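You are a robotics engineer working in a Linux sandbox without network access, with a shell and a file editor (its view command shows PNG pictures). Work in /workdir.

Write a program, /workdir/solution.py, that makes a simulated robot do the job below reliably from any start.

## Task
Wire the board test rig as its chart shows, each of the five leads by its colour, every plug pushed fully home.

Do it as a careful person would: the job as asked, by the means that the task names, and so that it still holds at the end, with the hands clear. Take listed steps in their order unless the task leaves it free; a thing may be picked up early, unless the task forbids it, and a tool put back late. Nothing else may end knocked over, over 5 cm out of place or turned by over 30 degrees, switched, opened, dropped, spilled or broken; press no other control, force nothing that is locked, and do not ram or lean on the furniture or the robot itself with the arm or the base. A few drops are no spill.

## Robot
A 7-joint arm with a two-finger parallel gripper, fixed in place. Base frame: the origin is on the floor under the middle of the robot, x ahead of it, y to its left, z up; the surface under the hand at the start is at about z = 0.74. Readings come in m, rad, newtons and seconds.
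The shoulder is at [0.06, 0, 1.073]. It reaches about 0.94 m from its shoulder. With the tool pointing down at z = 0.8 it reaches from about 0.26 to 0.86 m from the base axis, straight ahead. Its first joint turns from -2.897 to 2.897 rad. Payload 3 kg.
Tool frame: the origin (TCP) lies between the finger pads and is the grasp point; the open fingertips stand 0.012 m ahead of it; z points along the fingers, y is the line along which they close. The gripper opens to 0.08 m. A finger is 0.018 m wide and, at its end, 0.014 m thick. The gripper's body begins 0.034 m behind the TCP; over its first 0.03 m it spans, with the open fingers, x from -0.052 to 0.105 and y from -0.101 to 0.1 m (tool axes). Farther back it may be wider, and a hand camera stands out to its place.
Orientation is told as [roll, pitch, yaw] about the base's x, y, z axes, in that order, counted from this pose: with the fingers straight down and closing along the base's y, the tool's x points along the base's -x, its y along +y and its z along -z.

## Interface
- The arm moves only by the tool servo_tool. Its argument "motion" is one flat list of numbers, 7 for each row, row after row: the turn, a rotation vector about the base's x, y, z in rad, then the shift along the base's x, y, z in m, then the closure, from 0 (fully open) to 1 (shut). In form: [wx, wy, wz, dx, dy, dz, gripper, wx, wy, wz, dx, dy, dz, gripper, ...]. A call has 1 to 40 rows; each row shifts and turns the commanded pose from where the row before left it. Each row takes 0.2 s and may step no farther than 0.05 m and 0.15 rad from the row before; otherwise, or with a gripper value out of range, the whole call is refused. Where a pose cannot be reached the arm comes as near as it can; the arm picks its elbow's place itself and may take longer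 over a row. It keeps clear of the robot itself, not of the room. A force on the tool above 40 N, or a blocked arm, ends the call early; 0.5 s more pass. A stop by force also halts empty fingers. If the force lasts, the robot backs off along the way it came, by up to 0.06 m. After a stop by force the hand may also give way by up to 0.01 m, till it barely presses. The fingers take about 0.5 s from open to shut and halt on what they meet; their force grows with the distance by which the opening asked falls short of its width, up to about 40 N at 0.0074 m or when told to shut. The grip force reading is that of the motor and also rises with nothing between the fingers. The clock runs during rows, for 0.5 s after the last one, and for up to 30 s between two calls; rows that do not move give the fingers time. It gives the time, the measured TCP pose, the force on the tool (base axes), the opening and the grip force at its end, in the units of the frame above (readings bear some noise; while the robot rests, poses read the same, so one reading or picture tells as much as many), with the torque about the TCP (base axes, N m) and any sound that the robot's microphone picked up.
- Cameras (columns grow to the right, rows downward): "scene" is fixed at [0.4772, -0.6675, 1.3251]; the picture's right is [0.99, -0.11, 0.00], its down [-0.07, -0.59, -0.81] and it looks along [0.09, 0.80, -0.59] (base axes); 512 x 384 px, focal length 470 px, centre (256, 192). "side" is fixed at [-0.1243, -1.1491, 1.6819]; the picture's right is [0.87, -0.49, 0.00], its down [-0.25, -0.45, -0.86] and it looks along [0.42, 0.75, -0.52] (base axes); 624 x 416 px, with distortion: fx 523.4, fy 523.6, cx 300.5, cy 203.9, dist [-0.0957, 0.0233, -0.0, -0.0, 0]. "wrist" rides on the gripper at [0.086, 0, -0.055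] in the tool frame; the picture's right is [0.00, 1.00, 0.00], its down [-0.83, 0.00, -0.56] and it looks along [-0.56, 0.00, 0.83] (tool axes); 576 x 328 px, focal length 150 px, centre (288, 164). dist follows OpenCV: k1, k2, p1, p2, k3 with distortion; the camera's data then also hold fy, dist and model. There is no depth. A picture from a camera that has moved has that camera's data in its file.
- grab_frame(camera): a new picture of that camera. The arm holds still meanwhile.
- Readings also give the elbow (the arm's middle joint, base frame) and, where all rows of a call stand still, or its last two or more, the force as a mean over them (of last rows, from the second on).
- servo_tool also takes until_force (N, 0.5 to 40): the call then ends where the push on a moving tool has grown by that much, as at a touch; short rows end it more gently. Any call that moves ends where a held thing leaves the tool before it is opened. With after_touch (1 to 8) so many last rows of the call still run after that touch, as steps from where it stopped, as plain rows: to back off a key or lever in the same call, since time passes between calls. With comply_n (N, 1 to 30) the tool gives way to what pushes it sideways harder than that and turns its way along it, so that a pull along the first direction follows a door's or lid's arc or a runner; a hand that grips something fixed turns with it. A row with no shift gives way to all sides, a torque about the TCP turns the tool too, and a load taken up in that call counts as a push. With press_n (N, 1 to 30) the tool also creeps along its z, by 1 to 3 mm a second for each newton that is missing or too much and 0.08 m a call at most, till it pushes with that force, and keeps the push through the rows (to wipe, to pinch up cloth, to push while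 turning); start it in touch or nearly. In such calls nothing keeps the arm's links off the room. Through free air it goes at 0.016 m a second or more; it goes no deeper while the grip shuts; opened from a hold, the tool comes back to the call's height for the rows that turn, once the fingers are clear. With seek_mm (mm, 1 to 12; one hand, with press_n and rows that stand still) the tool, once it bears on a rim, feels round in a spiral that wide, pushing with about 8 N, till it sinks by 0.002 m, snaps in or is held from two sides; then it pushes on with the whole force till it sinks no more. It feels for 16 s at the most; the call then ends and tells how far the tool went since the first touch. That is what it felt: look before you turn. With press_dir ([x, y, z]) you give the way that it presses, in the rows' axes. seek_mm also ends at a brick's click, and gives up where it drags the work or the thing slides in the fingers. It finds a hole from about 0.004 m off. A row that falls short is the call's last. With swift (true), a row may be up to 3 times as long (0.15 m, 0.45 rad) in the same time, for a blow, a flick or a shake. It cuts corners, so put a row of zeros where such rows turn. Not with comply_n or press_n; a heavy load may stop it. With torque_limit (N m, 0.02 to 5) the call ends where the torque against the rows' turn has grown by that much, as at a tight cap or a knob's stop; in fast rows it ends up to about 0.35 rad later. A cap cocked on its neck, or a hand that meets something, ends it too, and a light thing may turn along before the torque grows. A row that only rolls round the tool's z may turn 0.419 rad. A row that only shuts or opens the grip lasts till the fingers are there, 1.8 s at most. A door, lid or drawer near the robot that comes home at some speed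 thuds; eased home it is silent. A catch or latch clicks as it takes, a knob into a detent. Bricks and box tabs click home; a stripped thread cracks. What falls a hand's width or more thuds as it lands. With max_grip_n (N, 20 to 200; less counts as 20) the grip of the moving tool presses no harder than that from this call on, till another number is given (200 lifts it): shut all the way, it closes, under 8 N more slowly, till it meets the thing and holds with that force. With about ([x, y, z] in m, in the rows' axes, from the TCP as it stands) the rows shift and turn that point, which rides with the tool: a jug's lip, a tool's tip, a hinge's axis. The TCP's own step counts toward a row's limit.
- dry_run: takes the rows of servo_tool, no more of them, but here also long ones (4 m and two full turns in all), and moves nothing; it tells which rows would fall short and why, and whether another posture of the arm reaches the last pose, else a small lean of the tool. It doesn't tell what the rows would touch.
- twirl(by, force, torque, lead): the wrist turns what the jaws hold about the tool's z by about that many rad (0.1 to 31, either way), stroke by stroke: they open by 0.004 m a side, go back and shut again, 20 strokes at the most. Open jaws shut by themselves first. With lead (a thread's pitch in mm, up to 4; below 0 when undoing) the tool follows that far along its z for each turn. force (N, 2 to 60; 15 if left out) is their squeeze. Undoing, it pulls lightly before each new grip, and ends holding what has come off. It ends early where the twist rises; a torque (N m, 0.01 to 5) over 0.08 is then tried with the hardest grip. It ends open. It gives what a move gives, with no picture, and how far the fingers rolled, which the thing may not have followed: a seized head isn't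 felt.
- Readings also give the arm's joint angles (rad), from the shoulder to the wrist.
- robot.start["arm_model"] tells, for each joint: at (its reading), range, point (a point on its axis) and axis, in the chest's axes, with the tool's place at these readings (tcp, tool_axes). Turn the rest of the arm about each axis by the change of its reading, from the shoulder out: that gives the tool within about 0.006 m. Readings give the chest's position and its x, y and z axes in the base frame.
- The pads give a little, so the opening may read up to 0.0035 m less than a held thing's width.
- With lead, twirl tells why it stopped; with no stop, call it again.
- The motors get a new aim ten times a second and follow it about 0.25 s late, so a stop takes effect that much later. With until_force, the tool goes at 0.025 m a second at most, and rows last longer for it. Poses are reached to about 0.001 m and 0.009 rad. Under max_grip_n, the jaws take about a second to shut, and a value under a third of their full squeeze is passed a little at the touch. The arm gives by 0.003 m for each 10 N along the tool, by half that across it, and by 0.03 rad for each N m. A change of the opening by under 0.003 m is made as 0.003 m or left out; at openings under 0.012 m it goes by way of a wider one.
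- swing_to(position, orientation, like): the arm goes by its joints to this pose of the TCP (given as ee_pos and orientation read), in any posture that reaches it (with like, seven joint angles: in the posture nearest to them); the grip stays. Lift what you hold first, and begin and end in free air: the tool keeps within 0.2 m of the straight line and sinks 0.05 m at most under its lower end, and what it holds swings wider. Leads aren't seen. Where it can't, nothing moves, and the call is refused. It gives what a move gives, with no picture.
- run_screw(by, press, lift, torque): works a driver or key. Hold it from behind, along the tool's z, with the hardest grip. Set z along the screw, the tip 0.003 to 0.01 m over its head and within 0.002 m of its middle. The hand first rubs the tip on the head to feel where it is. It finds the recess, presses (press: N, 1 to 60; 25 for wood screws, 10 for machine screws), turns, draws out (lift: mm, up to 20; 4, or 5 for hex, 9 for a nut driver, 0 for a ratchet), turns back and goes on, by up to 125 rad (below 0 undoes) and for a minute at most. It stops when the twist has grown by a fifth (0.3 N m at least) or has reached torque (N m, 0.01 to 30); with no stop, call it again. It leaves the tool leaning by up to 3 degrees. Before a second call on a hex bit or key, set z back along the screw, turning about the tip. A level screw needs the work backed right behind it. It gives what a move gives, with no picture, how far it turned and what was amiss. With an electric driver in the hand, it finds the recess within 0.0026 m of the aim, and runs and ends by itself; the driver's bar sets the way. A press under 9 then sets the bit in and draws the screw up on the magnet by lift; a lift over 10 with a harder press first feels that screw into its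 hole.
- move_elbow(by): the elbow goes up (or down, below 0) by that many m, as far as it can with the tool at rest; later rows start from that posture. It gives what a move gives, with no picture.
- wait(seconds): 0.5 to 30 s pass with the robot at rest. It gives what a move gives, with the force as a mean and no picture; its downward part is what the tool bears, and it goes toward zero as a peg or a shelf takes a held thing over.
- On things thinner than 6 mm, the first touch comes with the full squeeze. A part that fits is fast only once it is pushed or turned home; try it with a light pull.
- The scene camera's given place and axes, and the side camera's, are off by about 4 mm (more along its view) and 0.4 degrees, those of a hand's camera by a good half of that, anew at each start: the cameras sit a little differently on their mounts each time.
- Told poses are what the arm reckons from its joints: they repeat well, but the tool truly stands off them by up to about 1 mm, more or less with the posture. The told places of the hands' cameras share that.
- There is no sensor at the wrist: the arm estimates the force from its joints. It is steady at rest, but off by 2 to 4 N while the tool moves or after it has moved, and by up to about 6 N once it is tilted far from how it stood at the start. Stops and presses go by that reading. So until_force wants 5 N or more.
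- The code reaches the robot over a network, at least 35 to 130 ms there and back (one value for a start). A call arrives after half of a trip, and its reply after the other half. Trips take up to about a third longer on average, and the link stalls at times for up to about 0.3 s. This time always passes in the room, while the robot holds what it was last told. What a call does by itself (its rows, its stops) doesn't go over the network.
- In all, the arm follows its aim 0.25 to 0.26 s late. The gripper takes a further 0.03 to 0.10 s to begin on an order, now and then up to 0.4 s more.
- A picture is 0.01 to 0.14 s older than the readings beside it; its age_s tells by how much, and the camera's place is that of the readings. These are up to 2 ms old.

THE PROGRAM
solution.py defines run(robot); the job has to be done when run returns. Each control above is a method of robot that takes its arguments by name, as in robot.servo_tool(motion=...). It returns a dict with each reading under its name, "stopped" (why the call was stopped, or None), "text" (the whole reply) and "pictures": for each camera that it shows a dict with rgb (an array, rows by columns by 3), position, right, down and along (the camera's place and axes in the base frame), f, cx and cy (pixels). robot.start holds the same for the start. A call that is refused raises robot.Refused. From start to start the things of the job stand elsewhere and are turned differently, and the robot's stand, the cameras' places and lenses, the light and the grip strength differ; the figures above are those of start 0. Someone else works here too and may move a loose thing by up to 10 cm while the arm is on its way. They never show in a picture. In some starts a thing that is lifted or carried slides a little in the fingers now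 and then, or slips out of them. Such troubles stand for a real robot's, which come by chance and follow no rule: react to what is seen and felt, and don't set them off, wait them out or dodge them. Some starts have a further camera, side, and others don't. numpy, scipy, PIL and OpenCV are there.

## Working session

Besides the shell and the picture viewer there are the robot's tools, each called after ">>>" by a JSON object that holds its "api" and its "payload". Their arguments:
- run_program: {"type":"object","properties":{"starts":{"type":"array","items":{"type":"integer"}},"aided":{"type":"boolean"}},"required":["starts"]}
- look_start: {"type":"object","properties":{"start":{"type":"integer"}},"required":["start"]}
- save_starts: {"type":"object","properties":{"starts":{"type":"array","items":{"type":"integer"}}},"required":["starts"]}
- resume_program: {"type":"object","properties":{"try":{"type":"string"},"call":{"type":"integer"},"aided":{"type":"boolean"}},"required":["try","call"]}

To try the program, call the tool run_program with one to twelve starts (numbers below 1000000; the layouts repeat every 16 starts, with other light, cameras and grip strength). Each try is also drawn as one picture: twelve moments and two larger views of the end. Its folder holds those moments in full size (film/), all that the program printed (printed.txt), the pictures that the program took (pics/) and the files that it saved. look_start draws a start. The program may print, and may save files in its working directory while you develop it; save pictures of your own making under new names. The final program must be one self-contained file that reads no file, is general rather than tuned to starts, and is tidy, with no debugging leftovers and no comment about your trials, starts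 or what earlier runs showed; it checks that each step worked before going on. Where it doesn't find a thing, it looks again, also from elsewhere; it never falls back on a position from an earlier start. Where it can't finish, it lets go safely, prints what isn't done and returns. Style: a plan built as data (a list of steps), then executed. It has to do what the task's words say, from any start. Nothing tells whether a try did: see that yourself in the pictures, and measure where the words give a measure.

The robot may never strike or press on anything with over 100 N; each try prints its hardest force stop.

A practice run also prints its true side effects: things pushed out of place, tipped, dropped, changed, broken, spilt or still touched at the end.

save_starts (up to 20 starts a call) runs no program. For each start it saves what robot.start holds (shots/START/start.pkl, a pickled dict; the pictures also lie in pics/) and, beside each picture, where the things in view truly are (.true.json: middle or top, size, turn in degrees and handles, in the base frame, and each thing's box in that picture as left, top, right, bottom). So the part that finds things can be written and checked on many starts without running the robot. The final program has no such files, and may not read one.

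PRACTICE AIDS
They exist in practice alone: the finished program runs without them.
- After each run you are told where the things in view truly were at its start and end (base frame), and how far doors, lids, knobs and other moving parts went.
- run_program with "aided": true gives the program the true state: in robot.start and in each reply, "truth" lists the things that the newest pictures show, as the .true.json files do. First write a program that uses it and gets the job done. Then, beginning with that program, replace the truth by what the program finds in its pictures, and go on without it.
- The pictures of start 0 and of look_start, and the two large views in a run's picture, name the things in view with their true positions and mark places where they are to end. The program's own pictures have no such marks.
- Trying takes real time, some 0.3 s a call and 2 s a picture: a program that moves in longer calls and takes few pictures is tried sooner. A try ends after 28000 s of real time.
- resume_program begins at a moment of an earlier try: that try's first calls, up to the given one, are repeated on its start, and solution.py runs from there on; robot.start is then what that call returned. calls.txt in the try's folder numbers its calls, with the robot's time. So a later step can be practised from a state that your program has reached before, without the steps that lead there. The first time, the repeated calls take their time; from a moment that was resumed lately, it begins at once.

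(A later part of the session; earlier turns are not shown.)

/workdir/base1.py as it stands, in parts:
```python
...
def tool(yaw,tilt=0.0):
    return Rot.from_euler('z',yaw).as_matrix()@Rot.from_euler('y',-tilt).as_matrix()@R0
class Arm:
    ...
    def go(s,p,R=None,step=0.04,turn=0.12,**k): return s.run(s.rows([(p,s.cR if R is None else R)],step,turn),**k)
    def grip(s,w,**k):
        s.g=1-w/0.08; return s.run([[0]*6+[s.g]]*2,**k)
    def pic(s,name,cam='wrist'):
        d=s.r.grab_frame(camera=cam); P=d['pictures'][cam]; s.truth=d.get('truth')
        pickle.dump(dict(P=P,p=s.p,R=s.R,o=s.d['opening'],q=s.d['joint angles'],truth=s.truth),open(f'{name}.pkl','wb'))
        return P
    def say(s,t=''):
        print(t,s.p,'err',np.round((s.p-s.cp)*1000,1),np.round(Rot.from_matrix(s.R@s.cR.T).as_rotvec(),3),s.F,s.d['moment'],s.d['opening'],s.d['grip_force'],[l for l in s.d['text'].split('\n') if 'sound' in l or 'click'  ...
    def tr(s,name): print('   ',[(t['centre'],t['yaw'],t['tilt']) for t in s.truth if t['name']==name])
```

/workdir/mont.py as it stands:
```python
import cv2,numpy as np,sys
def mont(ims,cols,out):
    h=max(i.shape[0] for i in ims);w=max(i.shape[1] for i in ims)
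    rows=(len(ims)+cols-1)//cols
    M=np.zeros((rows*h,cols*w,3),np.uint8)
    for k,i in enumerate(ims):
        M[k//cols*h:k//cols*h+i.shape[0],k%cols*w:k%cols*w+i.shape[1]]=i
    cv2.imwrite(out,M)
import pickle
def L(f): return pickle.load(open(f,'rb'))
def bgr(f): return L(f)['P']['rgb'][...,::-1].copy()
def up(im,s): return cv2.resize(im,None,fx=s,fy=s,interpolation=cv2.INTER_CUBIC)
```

View /workdir/v/a.png

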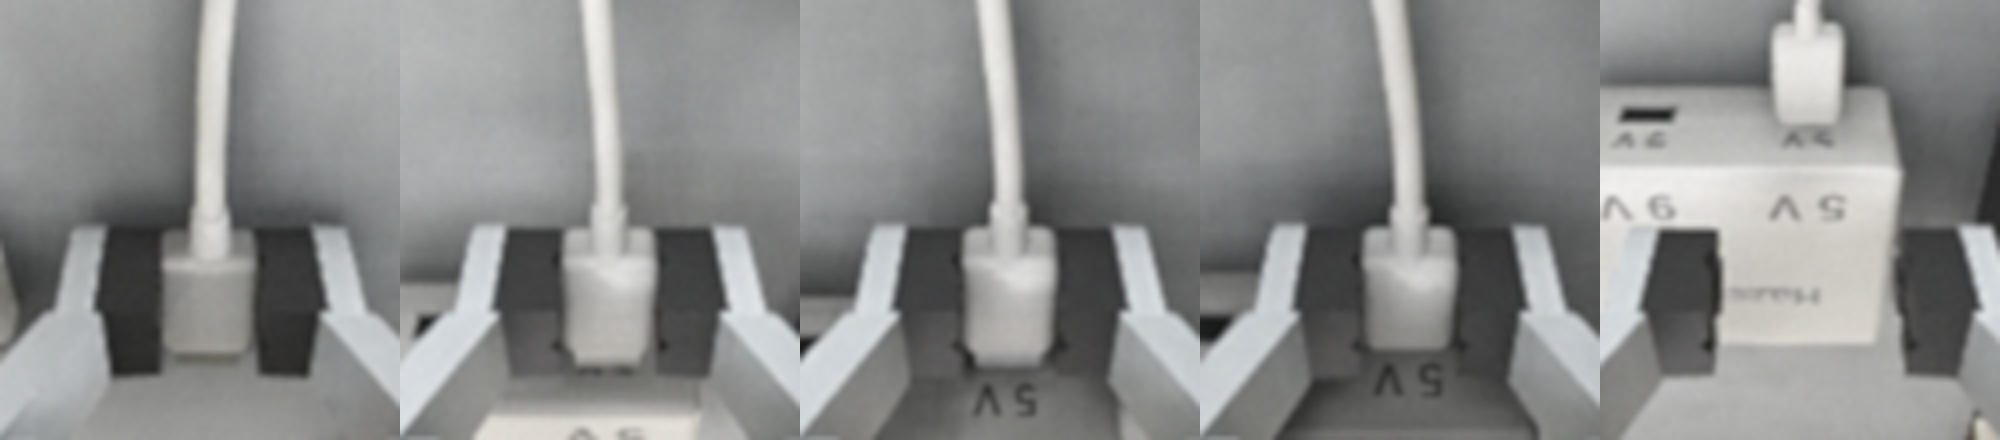

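```bash
cd /workdir; cat base1.py > solution.py; cat >> solution.py <<'E'
def pick(a,c,yaw,name,tag):
    u=np.array([-math.sin(yaw),math.cos(yaw),0]); h=math.atan2(-u[1],-u[0])
    if h<-2: h+=2*math.pi
    g=np.array(c)-u*0.011; a.g=1-0.034/0.08
    a.go([g[0],g[1],0.86],tool(h/2)); a.go([g[0],g[1],0.82],tool(h,D(-45))); a.say(); print(a.d['joint angles']); a.pic(tag+'0')
    a.go([g[0],g[1],0.762],step=0.02); a.say()
    a.go([g[0],g[1],0.750],step=0.001,until_force=5); a.say('touch')
    a.go([g[0],g[1],a.p[2]+0.001]); a.say()
    a.pic(tag+'1'); a.grip(0); a.say('grip'); a.pic(tag+'2'); a.tr(name)
    dz=a.p[2]-0.746
    a.go([g[0],g[1],0.80],step=0.02); a.say(); a.pic(tag+'3');a.tr(name)
    return dz
def push(a,t,d,name,tag):
    a.go(t,step=0.005); a.say('at'); a.pic(tag+'5');a.tr(name)
    F0=a.F
    for k in range(24):
        a.go(a.cp+np.array(d)*0.0015); a.say(k)
        if (a.F-F0)@d<-27: break
    a.pic(tag+'6');a.tr(name); print(a.d['joint angles'])
def run(robot):
    a=Arm(robot); n='red banana plug'
    dz=pick(a,[0.531,0.261,0.746],D(179),n,'e')
    S=np.array([0.6833,0.2191,0.777])
    t=S+[-dz,0,0.036+0.004]
    a.go([0.58,0.23,0.86],tool(D(45),0),step=0.02)
    a.go(t+[0,0,0.02],tool(0,D(45)),step=0.02); a.say(); a.pic('e4');a.tr(n); a.pic('s0','scene')
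    push(a,t,[0,0,-1],n,'e')
    a.go(a.p+[0,0,-0.0005]); a.grip(0.02); a.say(); a.go(a.cp+[-0.03,0,0.01],step=0.01); a.pic('e7');a.tr(n); a.go([0.55,0.25,0.92],tool(0)); a.pic('e8'); a.tr(n); a.pic('s1','scene')
    T=[t for t in a.truth if t['name']==n and t['centre'][2]<0.76][0]
    dz=pick(a,T['centre'],D(T['yaw']),n,'f')
    S=np.array([0.6949,0.3022,0.7667])
    t=S+[-0.036-0.004,0,dz]
    a.go([0.56,0.30,0.82],tool(D(135),D(-45)),step=0.02)
    a.go(t+[-0.04,0,0.02],tool(D(180),D(-45)),step=0.02); a.say(); a.pic('f4');a.tr(n); a.pic('s2','scene')
    a.go(t+[-0.02,0,0.0],step=0.01)
    push(a,t,[1,0,0],n,'f'); a.pic('s3','scene'); a.pic('s4','side')
    a.go(a.p+[0.0005,0,0]); a.grip(0.024); a.say(); a.go(a.cp+[-0.02,0,0.02],step=0.01); a.pic('f7');a.tr(n); a.go([0.55,0.25,0.92],tool(D(90)));a.go([0.55,0.25,0.92],tool(0)); a.pic('f8'); a.tr(n)
E
```

```text
(no output)
```

>>> {"api": "run_program", "payload": {"starts": [0], "aided": true}}

```text
start 0: the program ran to its end; ended at 87 s after 96 calls; force stops 1, the hardest at 43 N; side effects: none; picture: runs/005_start0/film.png
truly, at the start (base frame, m): red test lead middle [0.512, 0.359, 0.743]; red banana plug middle [0.489, 0.262, 0.746], turned 179.0 degrees; red banana plug middle [0.531, 0.261, 0.746], turned 179.0 degrees; yellow test lead middle [0.467, 0.023, 0.743]; yellow banana plug middle [0.458, 0.128, 0.746], turned -7.0 degrees; yellow banana plug middle [0.5, 0.123, 0.746], turned -7.0 degrees; black test lead middle [0.59, 0.277, 0.742]; black banana plug middle [0.601, 0.125, 0.746], turned -168.0 degrees; black banana plug middle [0.642, 0.134, 0.746], turned -168.0 degrees; white usb lead middle [0.462, -0.226, 0.742]; white wide usb plug middle [0.474,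 -0.129, 0.744], turned -20.0 degrees; white small usb plug middle [0.514, -0.144, 0.744], turned -20.0 degrees; blue usb lead middle [0.569, -0.185, 0.742]; blue wide usb plug middle [0.583, -0.085, 0.744], turned -20.0 degrees; blue small usb plug middle [0.622, -0.099, 0.744], turned -20.0 degrees
truly, at the end (base frame, m): red test lead middle [0.668, 0.289, 0.823]; red banana plug middle [0.569, 0.264, 0.754], turned 102.0 degrees; red banana plug middle [0.683, 0.219, 0.787], turned 90.0 degrees; yellow test lead middle [0.467, 0.023, 0.743]; yellow banana plug middle [0.458, 0.128, 0.746], turned -7.0 degrees; yellow banana plug middle [0.5, 0.123, 0.746], turned -7.0 degrees; black test lead middle [0.59, 0.277, 0.742]; black banana plug middle [0.601, 0.125, 0.746], turned -168.0 degrees; black banana plug middle [0.642, 0.134, 0.746], turned -168.0 degrees; white usb lead middle [0.462, -0.226, 0.742]; white wide usb plug middle [0.474, -0.129, 0.744], turned -20.0 degrees; white small usb plug middle [0.514, -0.144, 0.744], turned -20.0 degrees; blue usb lead middle [0.569, -0.185, 0.742]; blue wide usb plug middle [0.583, -0.085, 0.744], turned -20.0 degrees; blue small usb plug middle [0.622, -0.099, 0.744], turned -20.0 degrees
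.003] [-1.1 -3.7 -2.1] [0.01, -0.42, 0.26] 0.0 28.8 []
5 [0.6639 0.3015 0.7974] err [ 0.  -0.7  0.9] [ 0.004 -0.011  0.005] [-0.6 -2.6 -1.7] [-0.06, -0.35, 0.17] 0.0 29.3 []
6 [0.6649 0.3011 0.7976] err [-0.5 -1.1  1.1] [ 0.004 -0.011  0.005] [-0.2 -1.9 -2.5] [-0.17, -0.38, 0.1] 0.0 29.0 []
7 [0.6668 0.3008 0.7973] err [-0.1 -1.4  0.8] [ 0.004 -0.011  0.005] [ 0.5 -4.  -2.5] [0.02, -0.24, 0.22] 0.0 29.0 []
8 [0.6683 0.3007 0.7975] err [-0.1 -1.5  1. ] [ 0.003 -0.011  0.004] [ 1.3 -5.  -2.9] [0.1, -0.25, 0.34] 0.0 29.1 []
9 [0.6696 0.3009 0.7976] err [-0.3 -1.3  1.1] [ 0.003 -0.011  0.004] [ 0.5 -5.4 -2.9] [0.1, -0.31, 0.4] 0.0 28.9 []
10 [0.6712 0.3014 0.7978] err [-0.2 -0.8  1.3] [ 0.004 -0.011  0.003] [ 0.7 -3.5 -2.4] [-0.07, -0.28, 0.13] 0.0 28.8 []
11 [0.6723 0.3011 0.7975] err [-0.6 -1.1  1. ] [ 0.004 -0.011  0.005] [-1.8 -2.5 -1.3] [-0.08, -0.36, 0.05] 0.0 29.4 []
12 [0.6732 0.3011 0.7974] err [-1.2 -1.1  0.9] [ 0.004 -0.011  0.003] [-3.4 -2.3 -2. ] [-0.1, -0.38, 0.06] 0.0 29.1 []
13 [0.6738 0.3014 0.7968] err [-2.1 -0.8  0.3] [ 0.004 -0.011  0.005] [-7.1 -2.9 -2.7] [-0.06, -0.48, 0.09] 0.0 29.6 []
14 [0.674  0.3015 0.7967] err [-3.4 -0.7  0.2] [ 0.004 -0.007  0.005] [-9.1 -3.2 -3.4] [-0.06, -0.47, 0.08] 0.0 29.7 []
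15 [0.6748 0.3018 0.7963] err [-4.1 -0.4 -0.2] [ 0.003 -0.007  0.006] [-12.9  -4.1  -4. ] [-0.04, -0.56, 0.12] 0.0 29.5 []
16 [0.675  0.3018 0.7962] err [-5.4 -0.4 -0.3] [ 0.003 -0.007  0.006] [-16.5  -5.3  -3.3] [-0.04, -0.56, 0.1] 0.0 29.3 []
17 [0.6752 0.3021 0.7959] err [-6.7 -0.1 -0.6] [ 0.003 -0.006  0.006] [-18.2  -5.2  -4.3] [-0.03, -0.55, 0.11] 0.0 29.2 []
18 [0.6753 0.3021 0.7958] err [-8.1 -0.1 -0.7] [ 0.003 -0.006  0.008] [-20.9  -5.9  -4.2] [-0.02, -0.6, 0.08] 0.0 29.5 []
19 [0.6754 0.3022 0.7957] err [-9.5  0.  -0.8] [ 0.003 -0.004  0.008] [-22.9  -6.2  -4.4] [-0.03, -0.61, 0.07] 0.0 29.5 []
20 [0.6756 0.3023 0.7954] err [-10.8   0.1  -1.1] [ 0.003 -0.004  0.008] [-27.3  -6.9  -4.1] [-0.02, -0.63, 0.05] 0.0 29.2 []
21 [0.6758 0.3023 0.795 ] err [-12.1   0.1  -1.5] [ 0.003 -0.004  0.008] [-30.1  -7.6  -3. ] [-0.02, -0.68, 0.04] 0.0 29.6 []
    [([0.57, 0.271, 0.752], 92.0, 87), ([0.683, 0.219, 0.787], 90.0, 0)]
[0.648, 0.771, -0.253, 1.756, -1.943, 0.199, -0.737]
 [0.6758 0.302  0.795 ] err [-0.5 -0.3  0. ] [ 0.004 -0.011  0.005] [ 1.4 -2.6 -0.6] [0.01, -0.18, 0.14] 0.0239 0.0 []
    [([0.57, 0.266, 0.754], 98.0, 69), ([0.683, 0.219, 0.787], 90.0, 0)]
    [([0.569, 0.264, 0.754], 102.0, 64), ([0.683, 0.219, 0.787], 90.0, 0)]
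```

```bash
cd /workdir; cut -c1-135 runs/005_start0/printed.txt | sed 's/  */ /g' | head -120; python3 -c "
from mont import *
import os
r='runs/005_start0/'
mont([up(bgr(r+f'{k}.pkl')[130:270,218:358],2.5) for k in ('e0','e1','e2','e4','e5','e6','f2','f4','f5','f6') if os.path.exists(r+k+'.pkl')]+[up(bgr(r+f'{k}.pkl')[30:250,190:410],1.59) for k in ('s0','s1','s2','s3') if os.path.exists(r+k+'.pkl')],5,'v/a.png')
"
```

```text
 [0.5311 0.2713 0.8206] err [-0.1 -0.7 0.6] [ 0.001 -0. -0.001] [-0.8 -0.7 -0.2] [-0.05, -0.18, 0.22] 0.0346 0.1 []
[0.562, 0.674, 0.159, 1.796, -0.667, 1.349, -0.454]
 [0.5312 0.2717 0.7628] err [ 0. -0.3 0.8] [ 0. -0.001 -0.004] [ 1.1 -2.7 -1.3] [-0.17, -0.11, 0.13] 0.0346 0.2 []
STOP stopped in row 12: the force on the tool changed by as much as was asked; the commanded pose now lies on the row's line, as far al
touch [0.5313 0.2716 0.7548] err [0. 0. 0.] [0. 0. 0.] [-0.2 -1. -0.7] [-0.07, -0.02, 0.16] 0.0346 0.0 []
 [0.531 0.2718 0.756 ] err [-0.2 -0.2 0.2] [ 0. 0. -0.002] [-0.4 -1.1 0.7] [0.09, -0.02, 0.07] 0.0346 0.1 []
grip [0.531 0.2718 0.7559] err [-0.2 -0.2 0.1] [ 0. 0. -0.002] [-0.1 -1.4 1.2] [0.14, 0.0, 0.05] 0.0112 40.3 []
 [([0.489, 0.262, 0.746], 179.0, 90), ([0.531, 0.261, 0.746], 179.0, 90)]
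 [0.5305 0.2716 0.7998] err [-0.7 -0.4 -0.2] [ 0. 0.001 -0.003] [-0.6 -0.2 -1.3] [-0.17, -0.23, 0.08] 0.0112 39.7 []
 [([0.489, 0.262, 0.746], 179.0, 90), ([0.53, 0.261, 0.79], 179.0, 90)]
 [0.6732 0.2186 0.8374] err [-0.2 -0.5 0.4] [-0.004 -0.001 0. ] [ 1.3 -2. -1.5] [-0.1, -0.06, 0.08] 0.0112 39.8 []
 [([0.564, 0.271, 0.753], 85.0, 62), ([0.683, 0.219, 0.826], 90.0, 1)]
at [0.673 0.2192 0.8175] err [-0.4 0.1 0.5] [-0.005 0.001 0. ] [ 1.9 -3. -1.6] [0.06, -0.11, 0.21] 0.0112 40.1 []
 [([0.564, 0.271, 0.753], 85.0, 62), ([0.683, 0.219, 0.806], 90.0, 1)]
0 [0.6731 0.2194 0.8159] err [-0.3 0.3 0.4] [-0.005 0.003 0. ] [ 0.8 -2.6 -0.7] [0.08, -0.13, 0.2] 0.0112 40.2 []
1 [0.6731 0.2185 0.8142] err [-0.3 -0.6 0.2] [-0.005 0.001 0. ] [ 2.5 -3.2 -0.2] [0.08, 0.07, 0.24] 0.0112 39.8 []
2 [0.6731 0.219 0.8125] err [-0.3 -0.1 -0. ] [-0.005 0.001 0. ] [ 0.8 -2.1 -1.4] [0.04, -0.06, 0.15] 0.0112 40.4 []
3 [0.6735 0.2188 0.8107] err [ 0.1 -0.3 -0.3] [-0.005 0.003 0. ] [ 1.6 -2.3 -1.4] [0.04, -0.01, 0.22] 0.0112 39.9 []
4 [0.6733 0.2194 0.8098] err [-0.1 0.3 0.3] [-0.004 0.002 0.001] [ 2.6 -1.8 -0.5] [0.18, -0.18, 0.18] 0.0112 40.3 []
5 [0.6736 0.2192 0.8086] err [0.2 0.1 0.6] [-0.004 0.002 0.001] [ 1.3 -2.7 3.1] [0.18, -0.03, 0.25] 0.0112 39.6 []
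6 [0.6734 0.2194 0.8079] err [0. 0.3 1.4] [-0.004 0. 0.001] [ 0.2 -2.4 5. ] [0.19, -0.12, 0.23] 0.0112 40.5 []
7 [0.6734 0.2193 0.807 ] err [0. 0.2 2. ] [-0.004 0. -0.001] [-0.1 -3.1 7.2] [0.18, -0.07, 0.27] 0.0112 40.1 []
8 [0.6734 0.2193 0.8045] err [0. 0.2 1. ] [-0.004 0.001 0.001] [ 2.2 -1.5 1.6] [0.15, -0.15, 0.29] 0.0112 39.6 []
9 [0.6734 0.2193 0.804 ] err [0. 0.2 2. ] [-0.004 0. -0.001] [ 0.8 -3.4 5. ] [0.19, -0.09, 0.33] 0.0112 40.2 []
10 [0.6736 0.2193 0.8037] err [0.2 0.2 3.2] [-0.004 0. -0.001] [ 0.1 -3.4 5.7] [0.21, -0.21, 0.33] 0.0112 39.9 []
11 [0.6735 0.2193 0.8032] err [0.1 0.2 4.2] [-0.002 -0.002 0.002] [-0.3 -3.7 8.2] [0.19, -0.19, 0.36] 0.0112 40.0 []
12 [0.6734 0.2193 0.8026] err [0. 0.2 5.1] [-0.002 -0.004 -0. ] [-0.5 -4.9 9.2] [0.22, -0.22, 0.41] 0.0112 39.9 []
13 [0.6734 0.2193 0.8022] err [0. 0.2 6.2] [-0.002 -0.004 -0. ] [-0.4 -5. 12.1] [0.24, -0.14, 0.43] 0.0112 39.3 []
14 [0.6732 0.2194 0.8016] err [-0.2 0.3 7.1] [-0.001 -0.006 0.001] [-1.4 -4.9 14. ] [0.15, -0.17, 0.39] 0.0112 39.8 []
15 [0.6734 0.2193 0.7977] err [0. 0.2 4.7] [-0.002 -0.004 -0. ] [-0.9 -2.5 11. ] [0.02, -0.21, 0.29] 0.0112 40.1 []
16 [0.6733 0.2192 0.7977] err [-0.1 0.1 6.2] [-0.001 -0.006 0.001] [-1.4 -2.8 13.1] [0.01, -0.2, 0.3] 0.0112 40.3 []
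17 [0.6733 0.2192 0.7977] err [-0.1 0.1 7.7] [ 0. -0.007 0. ] [-2.5 -3.4 17.2] [0.01, -0.19, 0.29] 0.0112 39.8 []
18 [0.6733 0.2192 0.7977] err [-0.1 0.1 9.2] [-0. -0.009 -0.002] [-2.7 -3.4 19.1] [-0.02, -0.18, 0.29] 0.0112 39.4 []
19 [0.6732 0.2192 0.7976] err [-0.2 0.1 10.6] [ 0.001 -0.011 -0.001] [-3.7 -3.9 23.4] [-0.02, -0.16, 0.28] 0.0112 40.3 []
20 [0.6732 0.2192 0.7976] err [-0.2 0.1 12.1] [ 0.001 -0.011 -0.003] [-3.9 -4. 25.5] [-0.04, -0.17, 0.28] 0.0112 40.0 []
 [([0.564, 0.271, 0.753], 85.0, 62), ([0.683, 0.219, 0.787], 90.0, 0)]
[0.993, 0.908, -0.616, 2.143, 0.073, -0.449, 0.667]
 [0.6727 0.2189 0.7972] err [-0.5 -0.3 0.1] [-0.003 0. 0.001] [ 0.1 -3.1 0.2] [0.13, -0.12, 0.24] 0.0203 0.1 []
 [([0.564, 0.271, 0.753], 85.0, 62), ([0.683, 0.219, 0.787], 90.0, 0)]
 [([0.564, 0.271, 0.753], 85.0, 62), ([0.683, 0.219, 0.787], 90.0, 0)]
 [0.5749 0.2698 0.8205] err [-0.1 -0.2 0.5] [-0. -0. 0.003] [-2.7 -1. -0.8] [0.08, -0.21, -0.12] 0.0343 0.1 []
[0.457, 0.89, -0.119, 1.381, 0.393, 1.623, 0.297]
STOP stopped in row 3: the force on the tool passed its limit at 43 N (the readings are from after the stop); the commanded pose is now
 [0.5826 0.2707 0.7739] err [0. 0. 0.] [0. 0. 0.] [-2.7 0.3 -0.8] [-0.12, -0.12, 0.11] 0.0343 0.1 []
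STOP stopped in row 4: the force on the tool changed by as much as was asked; the commanded pose now lies on the row's line, as far alo
touch [0.5818 0.2713 0.7747] err [0. 0. 0.] [0. 0. 0.] [-5.3 -1.4 0.1] [0.13, -0.53, -0.23] 0.0343 0.2 []
 [0.5743 0.2701 0.7757] err [-0.7 0.1 -0. ] [-0.001 0.013 -0.001] [-1.6 -0.3 -1.7] [0.11, -0.14, -0.2] 0.0343 0.0 []
grip [0.5745 0.27 0.7758] err [-0.5 -0. 0.1] [-0.001 0.013 -0.001] [-1.4 -0.2 -1.5] [0.09, -0.12, -0.19] 0.0 29.2 []
 [([0.564, 0.262, 0.75], 109.0, 69), ([0.683, 0.219, 0.787], 90.0, 0)]
 [0.5742 0.2697 0.7998] err [-0.8 -0.3 -0.2] [-0.001 0.013 -0.001] [-2.4 0.9 -3. ] [0.0, -0.05, -0.07] 0.0 29.3 []
 [([0.564, 0.264, 0.751], 105.0, 68), ([0.683, 0.219, 0.787], 90.0, 0)]
 [0.6143 0.3014 0.8174] err [-0.6 -0.8 0.9] [ 0.003 -0.011 0.008] [-0.4 -2.8 -2.8] [0.1, -0.36, 0.07] 0.0 29.0 []
 [([0.564, 0.264, 0.752], 104.0, 68), ([0.683, 0.219, 0.787], 90.0, 0)]
at [0.6546 0.3009 0.7973] err [-0.3 -1.3 0.8] [ 0.003 -0.011 0.004] [-1.3 -3.3 -2.9] [-0.02, -0.4, 0.19] 0.0 29.2 []
 [([0.565, 0.265, 0.752], 101.0, 72), ([0.683, 0.219, 0.787], 90.0, 0)]
0 [0.6561 0.3011 0.7979] err [-0.3 -1.1 1.4] [ 0.003 -0.011 0.004] [-1. -2. -1.1] [-0.07, -0.22, 0.09] 0.0 28.7 []
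1 [0.6575 0.301 0.7978] err [-0.4 -1.2 1.3] [ 0.003 -0.011 0.004] [ 2.1 -4.2 -2.6] [0.07, -0.17, 0.26] 0.0 29.4 []
2 [0.6592 0.3008 0.7981] err [-0.2 -1.4 1.6] [ 0.004 -0.011 0.005] [ 0.7 -3.1 -2.8] [0.03, -0.31, 0.2] 0.0 29.2 []
3 [0.6603 0.3008 0.7968] err [-0.6 -1.4 0.3] [ 0.004 -0.011 0.005] [ 0.3 -1.2 -0.9] [-0.13, -0.18, 0.16] 0.0 28.9 []
4 [0.6623 0.3015 0.7973] err [-0.1 -0.7 0.8] [ 0.004 -0.011 0.003] [-1.1 -3.7 -2.1] [0.01, -0.42, 0.26] 0.0 28.8 []
5 [0.6639 0.3015 0.7974] err [ 0. -0.7 0.9] [ 0.004 -0.011 0.005] [-0.6 -2.6 -1.7] [-0.06, -0.35, 0.17] 0.0 29.3 []
6 [0.6649 0.3011 0.7976] err [-0.5 -1.1 1.1] [ 0.004 -0.011 0.005] [-0.2 -1.9 -2.5] [-0.17, -0.38, 0.1] 0.0 29.0 []
7 [0.6668 0.3008 0.7973] err [-0.1 -1.4 0.8] [ 0.004 -0.011 0.005] [ 0.5 -4. -2.5] [0.02, -0.24, 0.22] 0.0 29.0 []
8 [0.6683 0.3007 0.7975] err [-0.1 -1.5 1. ] [ 0.003 -0.011 0.004] [ 1.3 -5. -2.9] [0.1, -0.25, 0.34] 0.0 29.1 []
9 [0.6696 0.3009 0.7976] err [-0.3 -1.3 1.1] [ 0.003 -0.011 0.004] [ 0.5 -5.4 -2.9] [0.1, -0.31, 0.4] 0.0 28.9 []
10 [0.6712 0.3014 0.7978] err [-0.2 -0.8 1.3] [ 0.004 -0.011 0.003] [ 0.7 -3.5 -2.4] [-0.07, -0.28, 0.13] 0.0 28.8 []
11 [0.6723 0.3011 0.7975] err [-0.6 -1.1 1. ] [ 0.004 -0.011 0.005] [-1.8 -2.5 -1.3] [-0.08, -0.36, 0.05] 0.0 29.4 []
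12 [0.6732 0.3011 0.7974] err [-1.2 -1.1 0.9] [ 0.004 -0.011 0.003] [-3.4 -2.3 -2. ] [-0.1, -0.38, 0.06] 0.0 29.1 []
13 [0.6738 0.3014 0.7968] err [-2.1 -0.8 0.3] [ 0.004 -0.011 0.005] [-7.1 -2.9 -2.7] [-0.06, -0.48, 0.09] 0.0 29.6 []
14 [0.674 0.3015 0.7967] err [-3.4 -0.7 0.2] [ 0.004 -0.007 0.005] [-9.1 -3.2 -3.4] [-0.06, -0.47, 0.08] 0.0 29.7 []
15 [0.6748 0.3018 0.7963] err [-4.1 -0.4 -0.2] [ 0.003 -0.007 0.006] [-12.9 -4.1 -4. ] [-0.04, -0.56, 0.12] 0.0 29.5 []
16 [0.675 0.3018 0.7962] err [-5.4 -0.4 -0.3] [ 0.003 -0.007 0.006] [-16.5 -5.3 -3.3] [-0.04, -0.56, 0.1] 0.0 29.3 []
17 [0.6752 0.3021 0.7959] err [-6.7 -0.1 -0.6] [ 0.003 -0.006 0.006] [-18.2 -5.2 -4.3] [-0.03, -0.55, 0.11] 0.0 29.2 []
18 [0.6753 0.3021 0.7958] err [-8.1 -0.1 -0.7] [ 0.003 -0.006 0.008] [-20.9 -5.9 -4.2] [-0.02, -0.6, 0.08] 0.0 29.5 []
19 [0.6754 0.3022 0.7957] err [-9.5 0. -0.8] [ 0.003 -0.004 0.008] [-22.9 -6.2 -4.4] [-0.03, -0.61, 0.07] 0.0 29.5 []
20 [0.6756 0.3023 0.7954] err [-10.8 0.1 -1.1] [ 0.003 -0.004 0.008] [-27.3 -6.9 -4.1] [-0.02, -0.63, 0.05] 0.0 29.2 []
21 [0.6758 0.3023 0.795 ] err [-12.1 0.1 -1.5] [ 0.003 -0.004 0.008] [-30.1 -7.6 -3. ] [-0.02, -0.68, 0.04] 0.0 29.6 []
 [([0.57, 0.271, 0.752], 92.0, 87), ([0.683, 0.219, 0.787], 90.0, 0)]
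[0.648, 0.771, -0.253, 1.756, -1.943, 0.199, -0.737]
 [0.6758 0.302 0.795 ] err [-0.5 -0.3 0. ] [ 0.004 -0.011 0.005] [ 1.4 -2.6 -0.6] [0.01, -0.18, 0.14] 0.0239 0.0 []
 [([0.57, 0.266, 0.754], 98.0, 69), ([0.683, 0.219, 0.787], 90.0, 0)]
 [([0.569, 0.264, 0.754], 102.0, 64), ([0.683, 0.219, 0.787], 90.0, 0)]
```

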